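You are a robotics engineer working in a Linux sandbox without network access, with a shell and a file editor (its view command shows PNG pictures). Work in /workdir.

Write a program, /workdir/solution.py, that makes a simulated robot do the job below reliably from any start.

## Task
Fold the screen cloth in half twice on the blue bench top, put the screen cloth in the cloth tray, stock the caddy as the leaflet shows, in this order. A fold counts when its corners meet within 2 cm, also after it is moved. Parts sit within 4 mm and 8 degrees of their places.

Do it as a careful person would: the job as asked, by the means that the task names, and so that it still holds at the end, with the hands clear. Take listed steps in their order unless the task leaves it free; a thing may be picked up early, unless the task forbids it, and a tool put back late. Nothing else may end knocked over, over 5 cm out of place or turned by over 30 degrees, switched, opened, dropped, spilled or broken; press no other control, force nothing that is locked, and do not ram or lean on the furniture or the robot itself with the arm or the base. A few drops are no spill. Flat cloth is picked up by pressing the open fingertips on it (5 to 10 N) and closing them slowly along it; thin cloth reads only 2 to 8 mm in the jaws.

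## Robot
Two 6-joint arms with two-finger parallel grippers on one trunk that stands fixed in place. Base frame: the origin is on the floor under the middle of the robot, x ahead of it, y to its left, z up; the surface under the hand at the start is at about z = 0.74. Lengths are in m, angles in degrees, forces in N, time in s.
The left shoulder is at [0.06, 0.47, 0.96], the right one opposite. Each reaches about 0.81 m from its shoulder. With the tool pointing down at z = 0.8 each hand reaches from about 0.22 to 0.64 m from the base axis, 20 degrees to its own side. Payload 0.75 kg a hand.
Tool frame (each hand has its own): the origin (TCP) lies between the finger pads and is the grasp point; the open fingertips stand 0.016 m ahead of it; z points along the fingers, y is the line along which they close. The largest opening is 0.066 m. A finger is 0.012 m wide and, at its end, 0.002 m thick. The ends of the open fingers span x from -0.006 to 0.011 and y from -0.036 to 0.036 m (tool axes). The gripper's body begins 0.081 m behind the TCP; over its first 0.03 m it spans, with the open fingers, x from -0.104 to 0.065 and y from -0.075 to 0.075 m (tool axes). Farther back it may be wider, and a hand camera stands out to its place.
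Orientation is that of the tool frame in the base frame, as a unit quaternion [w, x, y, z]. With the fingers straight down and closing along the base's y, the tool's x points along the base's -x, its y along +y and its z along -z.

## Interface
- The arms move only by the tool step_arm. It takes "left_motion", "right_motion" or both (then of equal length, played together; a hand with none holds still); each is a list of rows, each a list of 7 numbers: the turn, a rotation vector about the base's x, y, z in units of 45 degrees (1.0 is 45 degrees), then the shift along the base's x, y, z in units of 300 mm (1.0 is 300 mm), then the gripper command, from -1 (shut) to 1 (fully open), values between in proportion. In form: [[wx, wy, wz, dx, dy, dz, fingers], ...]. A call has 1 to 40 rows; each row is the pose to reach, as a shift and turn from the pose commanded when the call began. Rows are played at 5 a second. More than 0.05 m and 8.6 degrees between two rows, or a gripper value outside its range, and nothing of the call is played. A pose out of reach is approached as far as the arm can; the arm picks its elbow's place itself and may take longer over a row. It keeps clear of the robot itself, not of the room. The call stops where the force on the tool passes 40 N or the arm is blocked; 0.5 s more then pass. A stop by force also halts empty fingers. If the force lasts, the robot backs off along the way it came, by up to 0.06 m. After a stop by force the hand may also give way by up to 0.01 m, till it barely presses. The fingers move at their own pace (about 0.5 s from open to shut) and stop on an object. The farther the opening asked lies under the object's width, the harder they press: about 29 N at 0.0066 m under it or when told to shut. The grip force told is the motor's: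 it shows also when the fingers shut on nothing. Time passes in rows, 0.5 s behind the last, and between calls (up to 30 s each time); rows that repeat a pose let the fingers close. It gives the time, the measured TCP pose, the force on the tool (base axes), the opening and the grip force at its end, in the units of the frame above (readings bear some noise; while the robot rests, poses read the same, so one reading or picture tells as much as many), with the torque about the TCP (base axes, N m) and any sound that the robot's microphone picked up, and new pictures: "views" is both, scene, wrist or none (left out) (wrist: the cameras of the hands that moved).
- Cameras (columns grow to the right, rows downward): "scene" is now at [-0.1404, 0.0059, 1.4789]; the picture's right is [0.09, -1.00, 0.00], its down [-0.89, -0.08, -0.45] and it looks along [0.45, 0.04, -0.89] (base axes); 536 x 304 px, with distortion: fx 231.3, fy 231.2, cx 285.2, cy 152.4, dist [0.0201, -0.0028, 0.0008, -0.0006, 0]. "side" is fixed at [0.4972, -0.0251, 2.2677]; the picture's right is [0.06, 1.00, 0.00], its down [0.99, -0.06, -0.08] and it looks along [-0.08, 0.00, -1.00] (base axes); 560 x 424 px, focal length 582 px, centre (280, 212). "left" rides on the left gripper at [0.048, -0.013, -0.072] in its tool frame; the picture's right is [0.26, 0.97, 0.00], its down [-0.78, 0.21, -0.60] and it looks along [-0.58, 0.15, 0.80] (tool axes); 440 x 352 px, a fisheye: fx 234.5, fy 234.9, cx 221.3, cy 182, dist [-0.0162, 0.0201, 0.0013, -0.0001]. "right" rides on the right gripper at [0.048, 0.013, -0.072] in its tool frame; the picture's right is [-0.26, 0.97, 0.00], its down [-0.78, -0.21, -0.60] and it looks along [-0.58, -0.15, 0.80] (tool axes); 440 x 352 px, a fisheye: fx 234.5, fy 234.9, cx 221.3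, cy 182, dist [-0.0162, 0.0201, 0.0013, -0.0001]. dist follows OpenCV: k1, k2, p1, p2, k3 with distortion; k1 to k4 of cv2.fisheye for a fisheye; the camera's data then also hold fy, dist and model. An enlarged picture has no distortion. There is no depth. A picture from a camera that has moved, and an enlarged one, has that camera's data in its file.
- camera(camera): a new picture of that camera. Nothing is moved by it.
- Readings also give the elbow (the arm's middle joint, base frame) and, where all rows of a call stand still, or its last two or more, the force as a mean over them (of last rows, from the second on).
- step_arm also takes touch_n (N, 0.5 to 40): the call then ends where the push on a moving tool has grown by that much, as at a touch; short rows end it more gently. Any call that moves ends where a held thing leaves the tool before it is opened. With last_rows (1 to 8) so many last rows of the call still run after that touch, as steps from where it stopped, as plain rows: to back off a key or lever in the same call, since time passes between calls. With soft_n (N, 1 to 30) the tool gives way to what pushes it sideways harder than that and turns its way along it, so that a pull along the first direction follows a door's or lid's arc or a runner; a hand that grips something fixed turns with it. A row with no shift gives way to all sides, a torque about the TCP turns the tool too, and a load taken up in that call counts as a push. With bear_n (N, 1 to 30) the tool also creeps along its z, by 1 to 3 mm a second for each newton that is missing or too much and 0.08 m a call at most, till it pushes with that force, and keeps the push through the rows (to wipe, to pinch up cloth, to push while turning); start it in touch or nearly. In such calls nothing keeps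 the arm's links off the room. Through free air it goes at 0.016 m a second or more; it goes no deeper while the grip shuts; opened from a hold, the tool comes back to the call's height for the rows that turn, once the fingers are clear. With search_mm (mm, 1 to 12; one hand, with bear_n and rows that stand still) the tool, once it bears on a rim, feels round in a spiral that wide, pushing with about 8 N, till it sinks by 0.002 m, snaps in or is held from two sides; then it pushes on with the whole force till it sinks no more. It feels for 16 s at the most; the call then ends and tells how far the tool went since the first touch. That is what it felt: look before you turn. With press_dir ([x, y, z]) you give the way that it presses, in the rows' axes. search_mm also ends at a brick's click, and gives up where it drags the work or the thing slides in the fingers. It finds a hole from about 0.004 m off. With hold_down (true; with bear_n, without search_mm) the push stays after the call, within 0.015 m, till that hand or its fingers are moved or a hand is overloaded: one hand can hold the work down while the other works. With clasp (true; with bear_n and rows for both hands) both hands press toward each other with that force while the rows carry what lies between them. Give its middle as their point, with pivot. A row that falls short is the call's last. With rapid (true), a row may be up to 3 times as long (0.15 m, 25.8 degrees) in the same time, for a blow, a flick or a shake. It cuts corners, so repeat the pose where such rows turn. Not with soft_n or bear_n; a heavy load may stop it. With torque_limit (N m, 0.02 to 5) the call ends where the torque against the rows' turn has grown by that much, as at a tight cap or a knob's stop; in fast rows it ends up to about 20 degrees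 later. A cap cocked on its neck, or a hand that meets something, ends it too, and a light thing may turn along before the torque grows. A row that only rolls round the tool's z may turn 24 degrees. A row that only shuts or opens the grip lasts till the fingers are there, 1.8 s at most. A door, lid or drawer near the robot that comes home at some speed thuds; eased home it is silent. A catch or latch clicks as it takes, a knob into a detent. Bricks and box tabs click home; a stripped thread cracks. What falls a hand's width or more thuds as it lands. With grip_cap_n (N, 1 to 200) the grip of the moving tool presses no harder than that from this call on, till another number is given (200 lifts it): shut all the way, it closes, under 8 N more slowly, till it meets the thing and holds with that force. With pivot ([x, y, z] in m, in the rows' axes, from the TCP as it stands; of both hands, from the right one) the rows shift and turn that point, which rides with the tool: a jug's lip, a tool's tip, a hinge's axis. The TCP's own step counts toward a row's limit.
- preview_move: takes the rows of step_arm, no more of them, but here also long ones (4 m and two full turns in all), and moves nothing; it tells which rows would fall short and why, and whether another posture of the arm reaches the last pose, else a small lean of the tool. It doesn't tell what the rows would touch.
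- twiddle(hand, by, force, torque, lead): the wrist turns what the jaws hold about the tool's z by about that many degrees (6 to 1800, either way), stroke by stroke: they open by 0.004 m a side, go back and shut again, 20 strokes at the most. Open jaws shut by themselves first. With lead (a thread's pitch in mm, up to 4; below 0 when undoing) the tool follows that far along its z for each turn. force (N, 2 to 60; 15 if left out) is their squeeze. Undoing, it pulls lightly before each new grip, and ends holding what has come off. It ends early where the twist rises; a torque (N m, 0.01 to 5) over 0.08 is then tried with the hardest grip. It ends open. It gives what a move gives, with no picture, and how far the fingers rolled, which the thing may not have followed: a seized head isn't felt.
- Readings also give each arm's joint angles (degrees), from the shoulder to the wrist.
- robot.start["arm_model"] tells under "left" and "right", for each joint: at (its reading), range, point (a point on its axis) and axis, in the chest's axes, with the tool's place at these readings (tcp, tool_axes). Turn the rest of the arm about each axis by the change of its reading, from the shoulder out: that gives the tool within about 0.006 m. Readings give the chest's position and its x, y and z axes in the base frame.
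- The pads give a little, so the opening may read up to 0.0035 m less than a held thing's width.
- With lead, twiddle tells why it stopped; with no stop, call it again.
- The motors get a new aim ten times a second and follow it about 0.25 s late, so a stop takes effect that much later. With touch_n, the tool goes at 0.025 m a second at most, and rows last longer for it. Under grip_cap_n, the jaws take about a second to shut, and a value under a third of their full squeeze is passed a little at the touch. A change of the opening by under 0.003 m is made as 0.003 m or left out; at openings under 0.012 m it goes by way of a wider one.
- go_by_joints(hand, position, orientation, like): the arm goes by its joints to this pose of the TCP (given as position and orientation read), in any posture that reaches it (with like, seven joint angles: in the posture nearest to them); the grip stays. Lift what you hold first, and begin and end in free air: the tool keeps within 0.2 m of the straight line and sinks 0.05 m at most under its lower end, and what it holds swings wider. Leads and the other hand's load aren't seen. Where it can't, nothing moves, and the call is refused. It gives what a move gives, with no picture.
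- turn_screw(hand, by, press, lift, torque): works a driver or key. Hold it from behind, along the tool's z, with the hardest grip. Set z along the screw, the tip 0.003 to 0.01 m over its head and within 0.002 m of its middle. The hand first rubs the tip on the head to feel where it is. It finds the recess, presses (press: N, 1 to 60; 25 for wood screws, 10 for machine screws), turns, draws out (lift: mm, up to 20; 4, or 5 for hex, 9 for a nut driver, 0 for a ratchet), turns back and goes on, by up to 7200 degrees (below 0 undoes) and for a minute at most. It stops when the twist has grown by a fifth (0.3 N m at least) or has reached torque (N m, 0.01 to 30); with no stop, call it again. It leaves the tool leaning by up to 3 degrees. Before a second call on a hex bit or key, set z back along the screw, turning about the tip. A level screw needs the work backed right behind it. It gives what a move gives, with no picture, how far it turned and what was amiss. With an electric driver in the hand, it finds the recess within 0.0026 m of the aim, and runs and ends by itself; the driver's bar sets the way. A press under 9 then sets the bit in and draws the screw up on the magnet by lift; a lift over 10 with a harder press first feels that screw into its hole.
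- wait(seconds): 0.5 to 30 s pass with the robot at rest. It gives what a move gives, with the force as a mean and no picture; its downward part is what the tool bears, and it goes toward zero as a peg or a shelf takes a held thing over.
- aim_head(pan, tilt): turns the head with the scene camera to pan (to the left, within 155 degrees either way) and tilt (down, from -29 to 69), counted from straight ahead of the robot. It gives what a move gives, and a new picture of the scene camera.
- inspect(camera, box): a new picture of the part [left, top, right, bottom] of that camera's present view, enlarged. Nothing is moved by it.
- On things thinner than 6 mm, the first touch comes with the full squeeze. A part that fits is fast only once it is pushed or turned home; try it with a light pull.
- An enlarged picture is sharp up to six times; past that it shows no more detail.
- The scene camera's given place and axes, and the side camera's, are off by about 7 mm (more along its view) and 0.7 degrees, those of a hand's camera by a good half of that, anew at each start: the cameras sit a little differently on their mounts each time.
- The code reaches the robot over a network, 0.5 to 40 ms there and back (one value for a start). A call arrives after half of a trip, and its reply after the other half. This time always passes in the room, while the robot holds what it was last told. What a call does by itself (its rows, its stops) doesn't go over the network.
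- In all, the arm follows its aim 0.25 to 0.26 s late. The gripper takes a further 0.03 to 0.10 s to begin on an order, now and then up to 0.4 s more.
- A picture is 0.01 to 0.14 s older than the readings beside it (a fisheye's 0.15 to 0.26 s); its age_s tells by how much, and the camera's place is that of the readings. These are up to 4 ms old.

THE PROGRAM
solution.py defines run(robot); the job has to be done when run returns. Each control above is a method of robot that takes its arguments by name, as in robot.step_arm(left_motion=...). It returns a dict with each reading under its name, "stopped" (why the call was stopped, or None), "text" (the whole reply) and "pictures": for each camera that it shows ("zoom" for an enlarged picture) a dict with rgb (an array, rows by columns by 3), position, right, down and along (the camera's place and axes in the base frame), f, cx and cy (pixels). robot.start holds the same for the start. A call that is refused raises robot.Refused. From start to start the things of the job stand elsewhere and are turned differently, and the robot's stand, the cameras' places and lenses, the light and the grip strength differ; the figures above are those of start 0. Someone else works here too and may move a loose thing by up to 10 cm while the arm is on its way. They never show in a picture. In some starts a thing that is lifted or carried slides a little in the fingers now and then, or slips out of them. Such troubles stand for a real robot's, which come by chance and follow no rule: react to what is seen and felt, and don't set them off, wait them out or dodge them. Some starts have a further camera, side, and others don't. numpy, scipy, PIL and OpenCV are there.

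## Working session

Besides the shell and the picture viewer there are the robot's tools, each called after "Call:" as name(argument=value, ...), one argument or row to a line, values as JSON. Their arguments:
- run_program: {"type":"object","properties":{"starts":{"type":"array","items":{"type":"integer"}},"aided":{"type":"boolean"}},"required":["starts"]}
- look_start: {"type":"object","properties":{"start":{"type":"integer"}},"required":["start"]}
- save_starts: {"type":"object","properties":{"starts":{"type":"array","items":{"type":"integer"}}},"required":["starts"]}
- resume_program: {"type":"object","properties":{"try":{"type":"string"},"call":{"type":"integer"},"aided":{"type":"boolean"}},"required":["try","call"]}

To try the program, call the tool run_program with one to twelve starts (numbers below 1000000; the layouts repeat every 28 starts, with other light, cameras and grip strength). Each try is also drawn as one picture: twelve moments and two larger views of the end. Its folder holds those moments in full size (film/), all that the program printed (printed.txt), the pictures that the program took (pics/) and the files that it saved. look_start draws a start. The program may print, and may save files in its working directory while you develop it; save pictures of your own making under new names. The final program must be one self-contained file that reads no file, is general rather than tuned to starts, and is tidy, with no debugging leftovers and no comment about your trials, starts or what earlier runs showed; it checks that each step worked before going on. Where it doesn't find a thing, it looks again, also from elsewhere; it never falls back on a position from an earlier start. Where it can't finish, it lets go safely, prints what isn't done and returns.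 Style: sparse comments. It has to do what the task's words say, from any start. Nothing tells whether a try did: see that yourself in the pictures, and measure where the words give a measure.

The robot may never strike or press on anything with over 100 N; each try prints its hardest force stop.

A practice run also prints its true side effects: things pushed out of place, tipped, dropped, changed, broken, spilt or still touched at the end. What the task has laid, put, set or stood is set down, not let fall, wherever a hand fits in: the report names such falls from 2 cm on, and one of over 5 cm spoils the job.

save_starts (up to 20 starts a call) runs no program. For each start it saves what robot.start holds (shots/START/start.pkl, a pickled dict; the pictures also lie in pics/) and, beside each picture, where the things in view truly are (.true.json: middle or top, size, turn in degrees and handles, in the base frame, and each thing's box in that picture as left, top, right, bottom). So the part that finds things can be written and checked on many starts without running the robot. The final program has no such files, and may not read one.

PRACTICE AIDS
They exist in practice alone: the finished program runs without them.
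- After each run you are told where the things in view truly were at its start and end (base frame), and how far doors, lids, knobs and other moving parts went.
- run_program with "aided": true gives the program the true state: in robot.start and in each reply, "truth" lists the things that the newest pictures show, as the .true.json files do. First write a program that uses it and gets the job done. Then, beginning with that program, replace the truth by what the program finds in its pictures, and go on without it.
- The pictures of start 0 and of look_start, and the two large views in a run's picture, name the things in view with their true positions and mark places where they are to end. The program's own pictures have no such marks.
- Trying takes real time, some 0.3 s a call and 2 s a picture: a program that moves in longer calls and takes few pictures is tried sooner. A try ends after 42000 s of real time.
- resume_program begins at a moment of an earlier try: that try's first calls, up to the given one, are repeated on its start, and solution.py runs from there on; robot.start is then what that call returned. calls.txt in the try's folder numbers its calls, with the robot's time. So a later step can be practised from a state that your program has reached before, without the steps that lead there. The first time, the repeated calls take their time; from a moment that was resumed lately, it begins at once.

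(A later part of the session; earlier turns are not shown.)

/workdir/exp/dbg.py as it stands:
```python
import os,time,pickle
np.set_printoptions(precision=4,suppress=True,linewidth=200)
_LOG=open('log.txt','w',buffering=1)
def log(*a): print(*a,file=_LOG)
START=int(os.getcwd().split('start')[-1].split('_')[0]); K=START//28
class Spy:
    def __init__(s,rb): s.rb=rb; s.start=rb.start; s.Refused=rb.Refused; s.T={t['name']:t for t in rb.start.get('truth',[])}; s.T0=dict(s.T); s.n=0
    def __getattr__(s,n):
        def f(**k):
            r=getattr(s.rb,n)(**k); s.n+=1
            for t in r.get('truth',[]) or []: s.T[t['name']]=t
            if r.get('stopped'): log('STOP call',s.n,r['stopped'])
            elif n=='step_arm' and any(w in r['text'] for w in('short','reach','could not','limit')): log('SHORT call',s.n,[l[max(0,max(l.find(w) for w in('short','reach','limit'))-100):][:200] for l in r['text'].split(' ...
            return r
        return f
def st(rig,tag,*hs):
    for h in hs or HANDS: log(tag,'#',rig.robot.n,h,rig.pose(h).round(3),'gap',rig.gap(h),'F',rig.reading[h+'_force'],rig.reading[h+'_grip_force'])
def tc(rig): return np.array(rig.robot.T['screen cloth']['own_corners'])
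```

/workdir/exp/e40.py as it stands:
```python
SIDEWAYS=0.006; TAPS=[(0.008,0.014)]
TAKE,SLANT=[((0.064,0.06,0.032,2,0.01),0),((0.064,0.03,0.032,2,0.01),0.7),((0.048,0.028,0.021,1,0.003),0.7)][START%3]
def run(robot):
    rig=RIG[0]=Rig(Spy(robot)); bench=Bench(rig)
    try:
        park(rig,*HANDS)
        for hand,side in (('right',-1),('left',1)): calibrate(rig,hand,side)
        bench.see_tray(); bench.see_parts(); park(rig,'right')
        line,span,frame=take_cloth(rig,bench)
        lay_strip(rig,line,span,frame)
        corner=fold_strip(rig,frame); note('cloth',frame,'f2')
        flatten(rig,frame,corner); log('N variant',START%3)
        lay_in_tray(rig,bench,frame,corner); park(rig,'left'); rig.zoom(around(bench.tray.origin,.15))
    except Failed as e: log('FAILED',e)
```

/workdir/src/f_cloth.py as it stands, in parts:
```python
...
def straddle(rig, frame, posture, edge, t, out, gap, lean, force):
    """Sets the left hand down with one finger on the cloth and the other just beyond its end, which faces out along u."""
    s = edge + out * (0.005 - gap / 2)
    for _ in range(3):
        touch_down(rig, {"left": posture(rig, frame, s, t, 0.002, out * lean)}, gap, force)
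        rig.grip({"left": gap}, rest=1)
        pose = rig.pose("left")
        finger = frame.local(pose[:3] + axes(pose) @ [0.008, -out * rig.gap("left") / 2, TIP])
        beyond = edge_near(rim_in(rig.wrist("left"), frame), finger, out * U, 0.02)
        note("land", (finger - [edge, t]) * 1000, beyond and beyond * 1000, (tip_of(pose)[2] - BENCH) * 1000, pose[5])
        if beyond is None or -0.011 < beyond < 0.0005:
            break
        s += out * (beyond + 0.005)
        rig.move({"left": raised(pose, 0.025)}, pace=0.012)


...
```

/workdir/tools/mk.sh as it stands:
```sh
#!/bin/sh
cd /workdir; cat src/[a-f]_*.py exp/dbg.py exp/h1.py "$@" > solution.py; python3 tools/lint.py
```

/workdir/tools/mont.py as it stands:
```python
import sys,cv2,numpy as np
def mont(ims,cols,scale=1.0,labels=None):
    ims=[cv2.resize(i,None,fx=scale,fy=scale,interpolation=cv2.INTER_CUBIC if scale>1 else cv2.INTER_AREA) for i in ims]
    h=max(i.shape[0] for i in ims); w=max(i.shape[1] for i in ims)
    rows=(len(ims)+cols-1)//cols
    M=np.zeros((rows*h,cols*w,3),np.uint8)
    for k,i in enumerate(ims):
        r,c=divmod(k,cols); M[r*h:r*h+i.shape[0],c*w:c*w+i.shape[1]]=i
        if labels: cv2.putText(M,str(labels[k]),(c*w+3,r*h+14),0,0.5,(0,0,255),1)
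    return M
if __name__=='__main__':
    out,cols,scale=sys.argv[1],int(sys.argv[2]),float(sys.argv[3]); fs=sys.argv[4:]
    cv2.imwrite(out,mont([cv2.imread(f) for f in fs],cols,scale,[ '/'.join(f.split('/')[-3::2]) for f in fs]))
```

View /workdir/runs/048_start57/film.png

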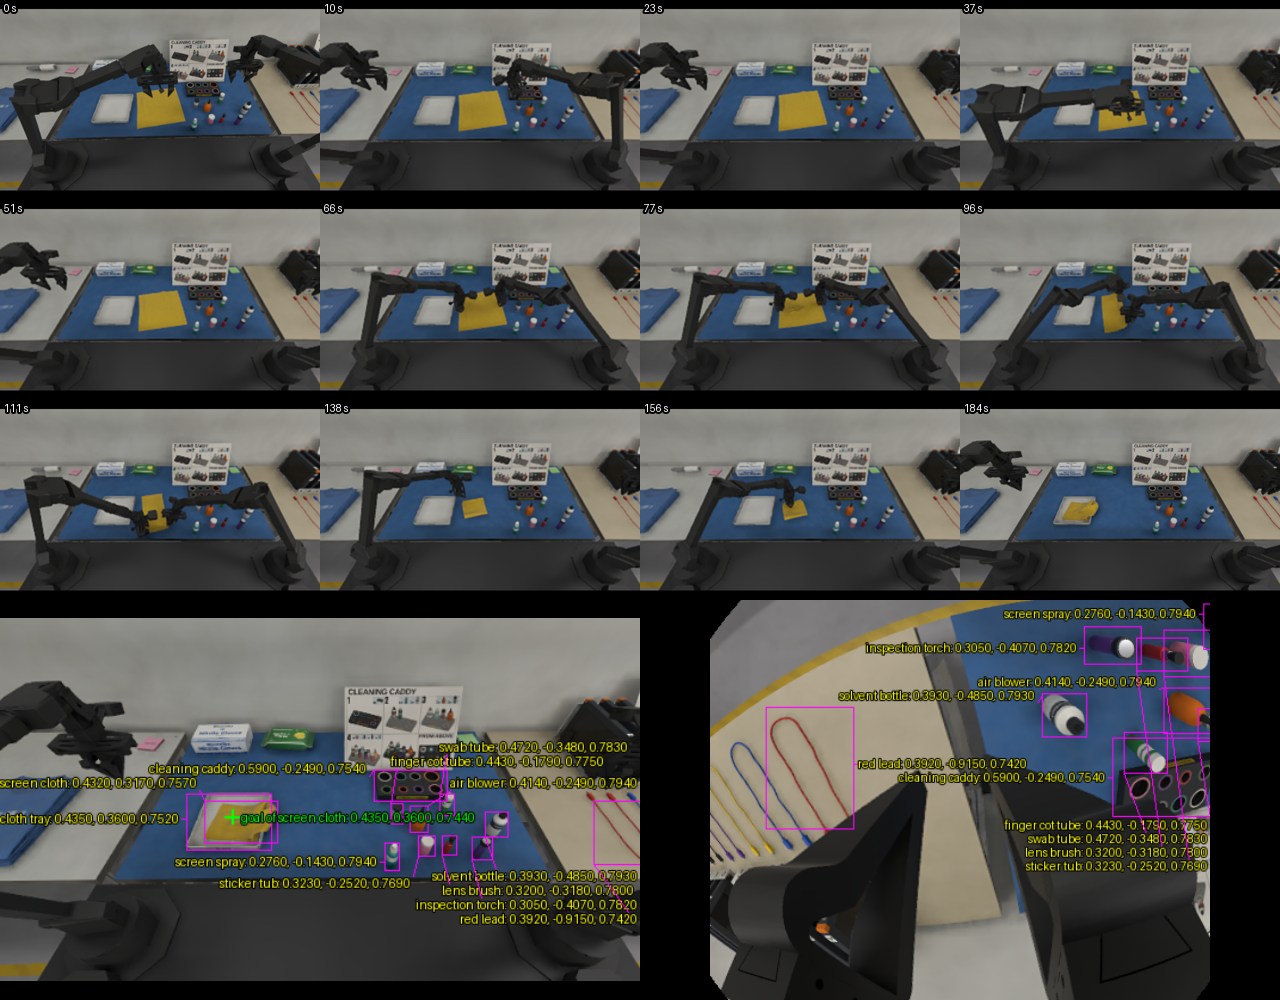

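```bash
cd /workdir && sed -i 's/\[0.008, -out \* rig.gap("left") \/ 2, TIP\]/[0.008, out * rig.gap("left") \/ 2, TIP]/' src/f_cloth.py && tools/mk.sh exp/e40.py && ls runs/048_start57 | tr '\n' ' ' && ls runs/048_start58 | grep s_ | tr '\n' ' ' && python tools/mont.py /tmp/m.png 4 1 runs/048_start57/s_08*l.png runs/048_start57/s_09*.png runs/048_start58/s_08*l.png runs/048_start58/s_09*.png
```

```text
calls.txt film film.png k_004z.pkl k_006r.pkl k_008r.pkl k_010r.pkl k_012r.pkl k_014z.pkl k_016z.pkl k_018l.pkl k_020l.pkl k_022l.pkl k_024l.pkl k_026z.pkl k_027z.pkl k_028z.pkl k_030r.pkl k_033z.pkl k_035z.pkl k_036l.pkl k_037r.pkl k_039z.pkl k_056z.pkl k_057z.pkl k_059l.pkl k_065l.pkl k_068z.pkl k_070l.pkl k_071z.pkl k_078z.pkl k_084z.pkl k_086l.pkl k_091l.pkl k_095z.pkl k_098l.pkl k_099z.pkl k_108z.pkl k_110z.pkl log.txt pics printed.txt s_004z.png s_006r.png s_008r.png s_010r.png s_012r.png s_014z.png s_016z.png s_018l.png s_020l.png s_022l.png s_024l.png s_026z.png s_027z.png s_028z.png s_030r.png s_033z.png s_035z.png s_036l.png s_037r.png s_039z.png s_056z.png s_057z.png s_059l.png s_065l.png s_068z.png s_070l.png s_071z.png s_078z.png s_084z.png s_086l.png s_091l.png s_095z.png s_098l.png s_099z.png s_108z.png s_110z.png solution.py s_004z.png s_006r.png s_008r.png s_010r.png s_012r.png s_014z.png s_016z.png s_018l.png s_020l.png s_022l.png s_024l.png s_026z.png s_027z.png s_028z.png s_030r.png s_033z.png s_035z.png s_036l.png s_037r.png s_039z.png s_055z.png s_056z.png s_058l.png s_063l.png s_066z.png s_068l.png s_069z.png s_076z.png s_083z.png s_085l.png s_090l.png s_094z.png s_097l.png s_098z.png s_106z.png s_108z.png 
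```

View /tmp/m.png

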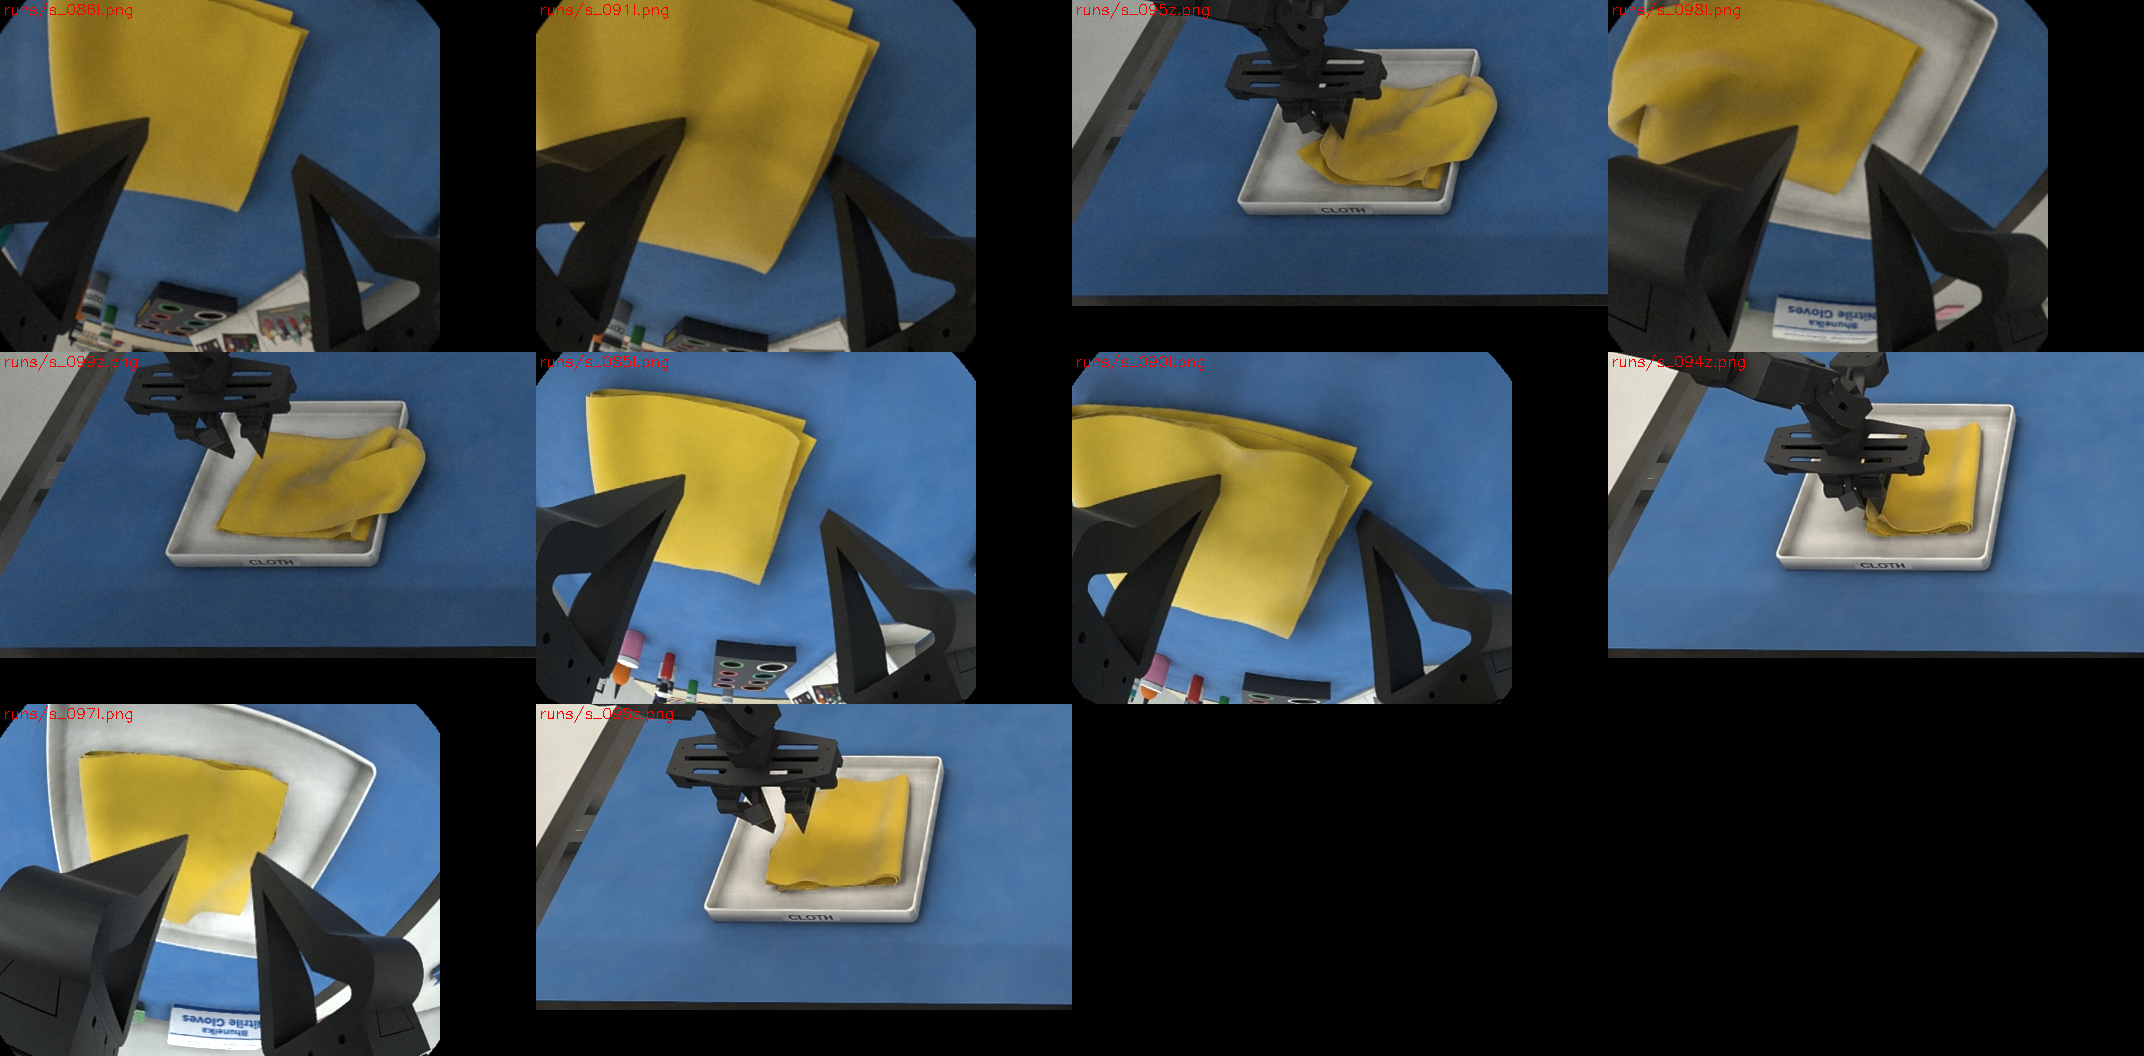

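Call:
run_program(
  starts=[61,62,63,64,65,66,67,68,69],
  aided=true,
)

```text
start 61: the program ran to its end; ended at 210 s after 129 calls; force stops 0; side effects: none; picture: runs/049_start61/film.png
truly, at the start (base frame, m): screen cloth middle [0.521, -0.015, 0.741], its own corners [[0.369, 0.131, 0.741], [0.374, -0.166, 0.741], [0.672, -0.156, 0.742], [0.665, 0.132, 0.741]], 100% lying open; blue bench top top [0.635, -0.025, 0.74], turned -90.0 degrees; cloth tray inside top [0.485, 0.31, 0.744], turned -90.0 degrees; cleaning caddy middle [0.605, -0.385, 0.754], turned -91.0 degrees; solvent bottle middle [0.486, -0.205, 0.793], turned -89.0 degrees; screen spray middle [0.385, -0.201, 0.794], turned -32.0 degrees; finger cot tube middle [0.404, -0.441, 0.775], turned -43.0 degrees; air blower middle [0.486, -0.333, 0.794], turned 82.0 degrees; swab tube middle [0.344, -0.476, 0.783], turned 170.0 degrees; lens brush middle [0.526, -0.542, 0.78], turned -161.0 degrees; inspection torch middle [0.494, -0.4, 0.782], turned 153.0 degrees; sticker tub middle [0.381, -0.376, 0.769], turned -63.0 degrees; cloth tray middle [0.485, 0.31, 0.752], turned -90.0 degrees
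truly, at the end (base frame, m): screen cloth middle [0.48, 0.296, 0.751], its own corners [[0.413, 0.363, 0.746], [0.411, 0.374, 0.749], [0.411, 0.368, 0.755], [0.419, 0.363, 0.745]], 26% lying open; blue bench top top [0.635, -0.025, 0.74], turned -90.0 degrees; cloth tray inside top [0.485, 0.31, 0.744], turned -90.0 degrees; cleaning caddy middle [0.605, -0.385, 0.754], turned -91.0 degrees; solvent bottle middle [0.34, -0.278, 0.793], turned -87.0 degrees; screen spray middle [0.385, -0.201, 0.794], turned -32.0 degrees; finger cot tube middle [0.404, -0.441, 0.775], turned -43.0 degrees; air blower middle [0.486, -0.333, 0.794], turned 82.0 degrees; swab tube middle [0.344, -0.476, 0.783], turned 170.0 degrees; lens brush middle [0.526, -0.542, 0.78], turned -161.0 degrees; inspection torch middle [0.494, -0.4, 0.782], turned 153.0 degrees; sticker tub middle [0.381, -0.376, 0.769], turned -63.0 degrees; cloth tray middle [0.485, 0.31, 0.752], turned -90.0 degrees

start 62: the program ran to its end; ended at 59 s after 34 calls; force stops 0; side effects: none; picture: runs/049_start62/film.png
truly, at the start (base frame, m): screen cloth middle [0.444, 0.119, 0.741], its own corners [[0.29, 0.264, 0.741], [0.299, -0.034, 0.741], [0.597, -0.02, 0.742], [0.587, 0.268, 0.741]], 100% lying open; blue bench top top [0.585, 0.075, 0.74], turned -90.0 degrees; cloth tray inside top [0.435, 0.41, 0.744], turned -90.0 degrees; cleaning caddy middle [0.524, -0.254, 0.754], turned -99.0 degrees; solvent bottle middle [0.371, -0.22, 0.793], turned -8.0 degrees; screen spray middle [0.424, -0.088, 0.794], turned -69.0 degrees; finger cot tube middle [0.331, -0.1, 0.775], turned 79.0 degrees; air blower middle [0.31, -0.399, 0.794], turned 13.0 degrees; swab tube middle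 [0.398, -0.156, 0.783], turned -130.0 degrees; lens brush middle [0.26, -0.294, 0.78], turned 160.0 degrees; inspection torch middle [0.283, -0.069, 0.782], turned -93.0 degrees; sticker tub middle [0.288, -0.167, 0.769], turned 164.0 degrees; cloth tray middle [0.435, 0.41, 0.752], turned -90.0 degrees
truly, at the end (base frame, m): screen cloth middle [0.444, 0.119, 0.741], its own corners [[0.29, 0.264, 0.741], [0.299, -0.034, 0.741], [0.597, -0.02, 0.742], [0.587, 0.268, 0.741]], 100% lying open; blue bench top top [0.585, 0.075, 0.74], turned -90.0 degrees; cloth tray inside top [0.435, 0.41, 0.744], turned -90.0 degrees; cleaning caddy middle [0.524, -0.254, 0.754], turned -99.0 degrees; solvent bottle middle [0.371, -0.22, 0.793], turned -8.0 degrees; screen spray middle [0.424, -0.088, 0.794], turned -69.0 degrees; finger cot tube middle [0.331, -0.1, 0.775], turned 79.0 degrees; air blower middle [0.31, -0.399, 0.794], turned 13.0 degrees; swab tube middle [0.398, -0.156, 0.783], turned -130.0 degrees; lens brush middle [0.26, -0.294, 0.78], turned 160.0 degrees; inspection torch middle [0.283, -0.069, 0.782], turned -93.0 degrees; sticker tub middle [0.288, -0.167, 0.769], turned 164.0 degrees; cloth tray middle [0.435, 0.41, 0.752], turned -90.0 degrees; leaflet middle [0.778, -0.099, 0.873], turned -98.0 degrees

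start 63: the program ran to its end; ended at 177 s after 108 calls; force stops 0; side effects: none; picture: runs/049_start63/film.png
truly, at the start (base frame, m): screen cloth middle [0.418, 0.014, 0.741], its own corners [[0.25, 0.142, 0.741], [0.289, -0.153, 0.741], [0.584, -0.109, 0.742], [0.545, 0.177, 0.741]], 100% lying open; blue bench top top [0.535, -0.025, 0.74], turned -90.0 degrees; cloth tray inside top [0.385, 0.31, 0.744], turned -90.0 degrees; cleaning caddy middle [0.491, -0.402, 0.754], turned -100.0 degrees; solvent bottle middle [0.251, -0.336, 0.793], turned -157.0 degrees; screen spray middle [0.341, -0.402, 0.794], turned 72.0 degrees; finger cot tube middle [0.331, -0.223, 0.775], turned -139.0 degrees; air blower middle [0.351, -0.326, 0.794], turned -103.0 degrees; swab tube middle [0.206, -0.4, 0.783], turned 161.0 degrees; lens brush middle [0.498, -0.223, 0.78], turned -71.0 degrees; inspection torch middle [0.243, -0.488, 0.782], turned -122.0 degrees; sticker tub middle [0.27, -0.187, 0.769], turned 3.0 degrees; cloth tray middle [0.385, 0.31, 0.752], turned -90.0 degrees; leaflet middle [0.755, -0.314, 0.873], turned -88.0 degrees
truly, at the end (base frame, m): screen cloth middle [0.394, 0.277, 0.757], its own corners [[0.378, 0.361, 0.745], [0.326, 0.379, 0.749], [0.32, 0.365, 0.751], [0.427, 0.199, 0.76]], 28% lying open; blue bench top top [0.535, -0.025, 0.74], turned -90.0 degrees; cloth tray inside top [0.385, 0.31, 0.744], turned -90.0 degrees; cleaning caddy middle [0.491, -0.402, 0.754], turned -100.0 degrees; solvent bottle middle [0.251, -0.336, 0.793], turned -157.0 degrees; screen spray middle [0.341, -0.402, 0.794], turned 72.0 degrees; finger cot tube middle [0.331, -0.223, 0.775], turned -139.0 degrees; air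 blower middle [0.351, -0.326, 0.794], turned -103.0 degrees; swab tube middle [0.206, -0.4, 0.783], turned 161.0 degrees; lens brush middle [0.498, -0.223, 0.78], turned -71.0 degrees; inspection torch middle [0.243, -0.488, 0.782], turned -122.0 degrees; sticker tub middle [0.27, -0.187, 0.769], turned 3.0 degrees; cloth tray middle [0.385, 0.31, 0.752], turned -90.0 degrees

start 64: the program ran to its end; ended at 59 s after 34 calls; force stops 0; side effects: none; picture: runs/049_start64/film.png
truly, at the start (base frame, m): screen cloth middle [0.482, 0.098, 0.741], its own corners [[0.336, 0.251, 0.741], [0.329, -0.047, 0.741], [0.627, -0.049, 0.742], [0.632, 0.239, 0.741]], 99% lying open; blue bench top top [0.585, 0.075, 0.74], turned -90.0 degrees; cloth tray inside top [0.435, 0.41, 0.744], turned -90.0 degrees; cleaning caddy middle [0.576, -0.251, 0.754], turned -91.0 degrees; solvent bottle middle [0.423, -0.086, 0.793], turned 175.0 degrees; screen spray middle [0.421, -0.44, 0.794], turned -120.0 degrees; finger cot tube middle [0.366, -0.113, 0.775], turned -19.0 degrees; air blower middle [0.34, -0.398, 0.794], turned -88.0 degrees; swab tube middle [0.439, -0.245, 0.783], turned -105.0 degrees; lens brush middle [0.369, -0.183, 0.78], turned 39.0 degrees; inspection torch middle [0.273, -0.37, 0.782], turned 85.0 degrees; sticker tub middle [0.299, -0.183, 0.769], turned -180.0 degrees; leaflet middle [0.784, -0.128, 0.873], turned -96.0 degrees
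truly, at the end (base frame, m): screen cloth middle [0.482, 0.098, 0.741], its own corners [[0.336, 0.251, 0.741], [0.329, -0.047, 0.741], [0.627, -0.049, 0.742], [0.632, 0.239, 0.741]], 99% lying open; blue bench top top [0.585, 0.075, 0.74], turned -90.0 degrees; cloth tray inside top [0.435, 0.41, 0.744], turned -90.0 degrees; cleaning caddy middle [0.576, -0.251, 0.754], turned -91.0 degrees; solvent bottle middle [0.423, -0.086, 0.793], turned 175.0 degrees; screen spray middle [0.421, -0.44, 0.794], turned -120.0 degrees; finger cot tube middle [0.366, -0.113, 0.775], turned -19.0 degrees; air blower middle [0.34, -0.398, 0.794], turned -88.0 degrees; swab tube middle [0.439, -0.245, 0.783], turned -105.0 degrees; lens brush middle [0.369, -0.183, 0.78], turned 39.0 degrees; inspection torch middle [0.273, -0.37, 0.782], turned 85.0 degrees; sticker tub middle [0.299, -0.183, 0.769], turned -180.0 degrees; cloth tray middle [0.435, 0.41, 0.752], turned -90.0 degrees

start 65: the program ran to its end; ended at 58 s after 34 calls; force stops 0; side effects: none; picture: runs/049_start65/film.png
truly, at the start (base frame, m): screen cloth middle [0.484, 0.059, 0.741], its own corners [[0.342, 0.216, 0.741], [0.327, -0.082, 0.741], [0.625, -0.092, 0.742], [0.638, 0.196, 0.741]], 100% lying open; blue bench top top [0.585, 0.025, 0.74], turned -90.0 degrees; cloth tray inside top [0.435, 0.36, 0.744], turned -90.0 degrees; cleaning caddy middle [0.507, -0.409, 0.754], turned -89.0 degrees; solvent bottle middle [0.352, -0.357, 0.793], turned -1.0 degrees; screen spray middle [0.339, -0.222, 0.794], turned 50.0 degrees; finger cot tube middle [0.291, -0.343, 0.775], turned -10.0 degrees; air blower middle [0.602, -0.226, 0.794], turned 103.0 degrees; swab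 tube middle [0.274, -0.485, 0.783], turned -42.0 degrees; lens brush middle [0.284, -0.113, 0.78], turned 97.0 degrees; inspection torch middle [0.351, -0.512, 0.782], turned 6.0 degrees; sticker tub middle [0.36, -0.142, 0.769], turned -89.0 degrees; cloth tray middle [0.435, 0.36, 0.752], turned -90.0 degrees
truly, at the end (base frame, m): screen cloth middle [0.484, 0.059, 0.741], its own corners [[0.342, 0.216, 0.741], [0.327, -0.082, 0.741], [0.625, -0.092, 0.742], [0.638, 0.196, 0.741]], 100% lying open; blue bench top top [0.585, 0.025, 0.74], turned -90.0 degrees; cloth tray inside top [0.435, 0.36, 0.744], turned -90.0 degrees; cleaning caddy middle [0.507, -0.409, 0.754], turned -89.0 degrees; solvent bottle middle [0.352, -0.357, 0.793], turned -1.0 degrees; screen spray middle [0.339, -0.222, 0.794], turned 50.0 degrees; finger cot tube middle [0.291, -0.343, 0.775], turned -10.0 degrees; air blower middle [0.602, -0.226, 0.794], turned 103.0 degrees; swab tube middle [0.274, -0.485, 0.783], turned -42.0 degrees; lens brush middle [0.284, -0.113, 0.78], turned 97.0 degrees; inspection torch middle [0.351, -0.512, 0.782], turned 6.0 degrees; sticker tub middle [0.36, -0.142, 0.769], turned -89.0 degrees; cloth tray middle [0.435, 0.36, 0.752], turned -90.0 degrees

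start 66: the program ran to its end; ended at 183 s after 114 calls; force stops 0; side effects: none; picture: runs/049_start66/film.png
truly, at the start (base frame, m): screen cloth middle [0.427, 0.119, 0.741], its own corners [[0.254, 0.241, 0.741], [0.304, -0.053, 0.741], [0.598, 0.002, 0.742], [0.548, 0.286, 0.741]], 100% lying open; blue bench top top [0.585, 0.075, 0.74], turned -90.0 degrees; cloth tray inside top [0.435, 0.41, 0.744], turned -90.0 degrees; cleaning caddy middle [0.546, -0.3, 0.754], turned 111.0 degrees; solvent bottle middle [0.306, -0.212, 0.793], turned 126.0 degrees; screen spray middle [0.442, -0.128, 0.794], turned 157.0 degrees; finger cot tube middle [0.386, -0.201, 0.775], turned 99.0 degrees; air blower middle [0.305, -0.398, 0.794], turned 1.0 degrees; swab tube middle [0.361, -0.3, 0.783], turned -80.0 degrees; lens brush middle [0.324, -0.114, 0.78], turned -101.0 degrees; inspection torch middle [0.319, -0.469, 0.782], turned -78.0 degrees; sticker tub middle [0.269, -0.044, 0.769], turned -130.0 degrees; cloth tray middle [0.435, 0.41, 0.752], turned -90.0 degrees
truly, at the end (base frame, m): screen cloth middle [0.435, 0.398, 0.749], its own corners [[0.363, 0.463, 0.746], [0.373, 0.478, 0.749], [0.375, 0.473, 0.756], [0.368, 0.462, 0.745]], 26% lying open; blue bench top top [0.585, 0.075, 0.74], turned -90.0 degrees; cloth tray inside top [0.435, 0.41, 0.744], turned -90.0 degrees; cleaning caddy middle [0.546, -0.3, 0.754], turned 111.0 degrees; solvent bottle middle [0.306, -0.212, 0.793], turned 126.0 degrees; screen spray middle [0.442, -0.128, 0.794], turned 157.0 degrees; finger cot tube middle [0.386, -0.201, 0.775], turned 99.0 degrees; air blower middle [0.305, -0.398, 0.794], turned 1.0 degrees; swab tube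 middle [0.361, -0.3, 0.783], turned -80.0 degrees; lens brush middle [0.324, -0.114, 0.78], turned -101.0 degrees; inspection torch middle [0.319, -0.469, 0.782], turned -78.0 degrees; sticker tub middle [0.269, -0.044, 0.769], turned -130.0 degrees; cloth tray middle [0.435, 0.41, 0.752], turned -90.0 degrees; red lead middle [0.392, -0.865, 0.742]; red power plug middle [0.54, -0.83, 0.745], turned -90.0 degrees

start 67: the program ran to its end; ended at 58 s after 34 calls; force stops 0; side effects: none; picture: runs/049_start67/film.png
truly, at the start (base frame, m): screen cloth middle [0.395, 0.195, 0.741], its own corners [[0.235, 0.333, 0.741], [0.256, 0.036, 0.741], [0.554, 0.062, 0.742], [0.531, 0.35, 0.741]], 100% lying open; blue bench top top [0.535, 0.175, 0.74], turned -90.0 degrees; cloth tray inside top [0.385, 0.51, 0.744], turned -90.0 degrees; cleaning caddy middle [0.422, -0.049, 0.754], turned -177.0 degrees; solvent bottle middle [0.464, -0.297, 0.793], turned -41.0 degrees; screen spray middle [0.249, -0.109, 0.794], turned -102.0 degrees; finger cot tube middle [0.285, -0.393, 0.775], turned -169.0 degrees; air blower middle [0.25, -0.183, 0.794], turned -151.0 degrees; swab tube middle [0.261, -0.28, 0.783], turned -174.0 degrees; lens brush middle [0.224, -0.006, 0.78], turned 94.0 degrees; inspection torch middle [0.389, -0.315, 0.782], turned -103.0 degrees; sticker tub middle [0.361, -0.199, 0.769], turned 160.0 degrees; leaflet middle [0.702, -0.072, 0.873], turned -94.0 degrees
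truly, at the end (base frame, m): screen cloth middle [0.395, 0.195, 0.741], its own corners [[0.235, 0.333, 0.741], [0.256, 0.036, 0.741], [0.554, 0.062, 0.742], [0.531, 0.35, 0.741]], 100% lying open; blue bench top top [0.535, 0.175, 0.74], turned -90.0 degrees; cloth tray inside top [0.385, 0.51, 0.744], turned -90.0 degrees; cleaning caddy middle [0.422, -0.049, 0.754], turned -177.0 degrees; solvent bottle middle [0.464, -0.297, 0.793], turned -41.0 degrees; screen spray middle [0.249, -0.109, 0.794], turned -102.0 degrees; finger cot tube middle [0.285, -0.393, 0.775], turned -169.0 degrees; air blower middle [0.25, -0.183, 0.794], turned -151.0 degrees; swab tube middle [0.261, -0.28, 0.783], turned -174.0 degrees; lens brush middle [0.224, -0.006, 0.78], turned 94.0 degrees; inspection torch middle [0.389, -0.315, 0.782], turned -103.0 degrees; sticker tub middle [0.361, -0.199, 0.769], turned 160.0 degrees; cloth tray middle [0.385, 0.51, 0.752], turned -90.0 degrees; leaflet middle [0.702, -0.072, 0.873], turned -94.0 degrees

start 68: the program ran to its end; ended at 58 s after 34 calls; force stops 0; side effects: none; picture: runs/049_start68/film.png
truly, at the start (base frame, m): screen cloth middle [0.349, 0.152, 0.741], its own corners [[0.192, 0.293, 0.741], [0.207, -0.004, 0.741], [0.505, 0.016, 0.742], [0.488, 0.304, 0.741]], 100% lying open; blue bench top top [0.535, 0.125, 0.74], turned -90.0 degrees; cloth tray inside top [0.385, 0.46, 0.744], turned -90.0 degrees; cleaning caddy middle [0.508, -0.132, 0.754], turned -95.0 degrees; solvent bottle middle [0.233, -0.319, 0.793], turned -108.0 degrees; screen spray middle [0.429, -0.371, 0.794], turned -19.0 degrees; finger cot tube middle [0.327, -0.307, 0.775], turned -68.0 degrees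; air blower middle [0.236, -0.238, 0.794], turned 32.0 degrees; swab tube middle [0.372, -0.219, 0.783], turned -176.0 degrees; lens brush middle [0.336, -0.16, 0.78], turned -105.0 degrees; inspection torch middle [0.222, -0.15, 0.782], turned -155.0 degrees; sticker tub middle [0.344, -0.044, 0.769], turned -70.0 degrees; leaflet middle [0.711, -0.136, 0.873], turned -91.0 degrees
truly, at the end (base frame, m): screen cloth middle [0.349, 0.152, 0.741], its own corners [[0.192, 0.293, 0.741], [0.207, -0.004, 0.741], [0.505, 0.016, 0.742], [0.488, 0.304, 0.741]], 100% lying open; blue bench top top [0.535, 0.125, 0.74], turned -90.0 degrees; cloth tray inside top [0.385, 0.46, 0.744], turned -90.0 degrees; cleaning caddy middle [0.508, -0.132, 0.754], turned -95.0 degrees; solvent bottle middle [0.233, -0.319, 0.793], turned -108.0 degrees; screen spray middle [0.429, -0.371, 0.794], turned -19.0 degrees; finger cot tube middle [0.327, -0.307, 0.775], turned -68.0 degrees; air blower middle [0.236, -0.238, 0.794], turned 32.0 degrees; swab tube middle [0.372, -0.219, 0.783], turned -176.0 degrees; lens brush middle [0.336, -0.16, 0.78], turned -105.0 degrees; inspection torch middle [0.222, -0.15, 0.782], turned -155.0 degrees; sticker tub middle [0.344, -0.044, 0.769], turned -70.0 degrees; cloth tray middle [0.385, 0.46, 0.752], turned -90.0 degrees; leaflet middle [0.711, -0.136, 0.873], turned -91.0 degrees

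start 69: the program ran to its end; ended at 199 s after 118 calls; force stops 0; side effects: none; picture: runs/049_start69/film.png
truly, at the start (base frame, m): screen cloth middle [0.431, 0.151, 0.741], its own corners [[0.252, 0.264, 0.741], [0.317, -0.027, 0.741], [0.608, 0.043, 0.742], [0.543, 0.324, 0.741]], 100% lying open; blue bench top top [0.535, 0.125, 0.74], turned -90.0 degrees; cloth tray inside top [0.385, 0.46, 0.744], turned -90.0 degrees; cleaning caddy middle [0.472, -0.172, 0.754], turned -92.0 degrees; solvent bottle middle [0.342, -0.077, 0.793], turned -86.0 degrees; screen spray middle [0.338, -0.431, 0.794], turned -49.0 degrees; finger cot tube middle [0.345, -0.168, 0.775], turned -21.0 degrees; air blower middle [0.256, -0.334, 0.794], turned 72.0 degrees; swab tube middle [0.23, -0.096, 0.783], turned 22.0 degrees; lens brush middle [0.288, -0.23, 0.78], turned -86.0 degrees; inspection torch middle [0.328, -0.281, 0.782], turned 94.0 degrees; sticker tub middle [0.421, -0.399, 0.769], turned 11.0 degrees; leaflet middle [0.735, -0.096, 0.873], turned -96.0 degrees
truly, at the end (base frame, m): screen cloth middle [0.381, 0.449, 0.751], its own corners [[0.321, 0.521, 0.745], [0.319, 0.524, 0.76], [0.32, 0.518, 0.767], [0.312, 0.509, 0.745]], 26% lying open; blue bench top top [0.535, 0.125, 0.74], turned -90.0 degrees; cloth tray inside top [0.385, 0.46, 0.744], turned -90.0 degrees; cleaning caddy middle [0.472, -0.172, 0.754], turned -92.0 degrees; solvent bottle middle [0.342, -0.077, 0.793], turned -86.0 degrees; screen spray middle [0.338, -0.431, 0.794], turned -49.0 degrees; finger cot tube middle [0.345, -0.168, 0.775], turned -21.0 degrees; air blower middle [0.256, -0.334, 0.794], turned 72.0 degrees; swab tube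 middle [0.23, -0.096, 0.783], turned 22.0 degrees; lens brush middle [0.288, -0.23, 0.78], turned -86.0 degrees; inspection torch middle [0.328, -0.281, 0.782], turned 94.0 degrees; sticker tub middle [0.421, -0.399, 0.769], turned 11.0 degrees; cloth tray middle [0.385, 0.46, 0.752], turned -90.0 degrees; red lead middle [0.342, -0.815, 0.742]; red power plug middle [0.49, -0.78, 0.745], turned -90.0 degrees; red usb plug middle [0.488, -0.85, 0.744], turned -90.0 degrees
```

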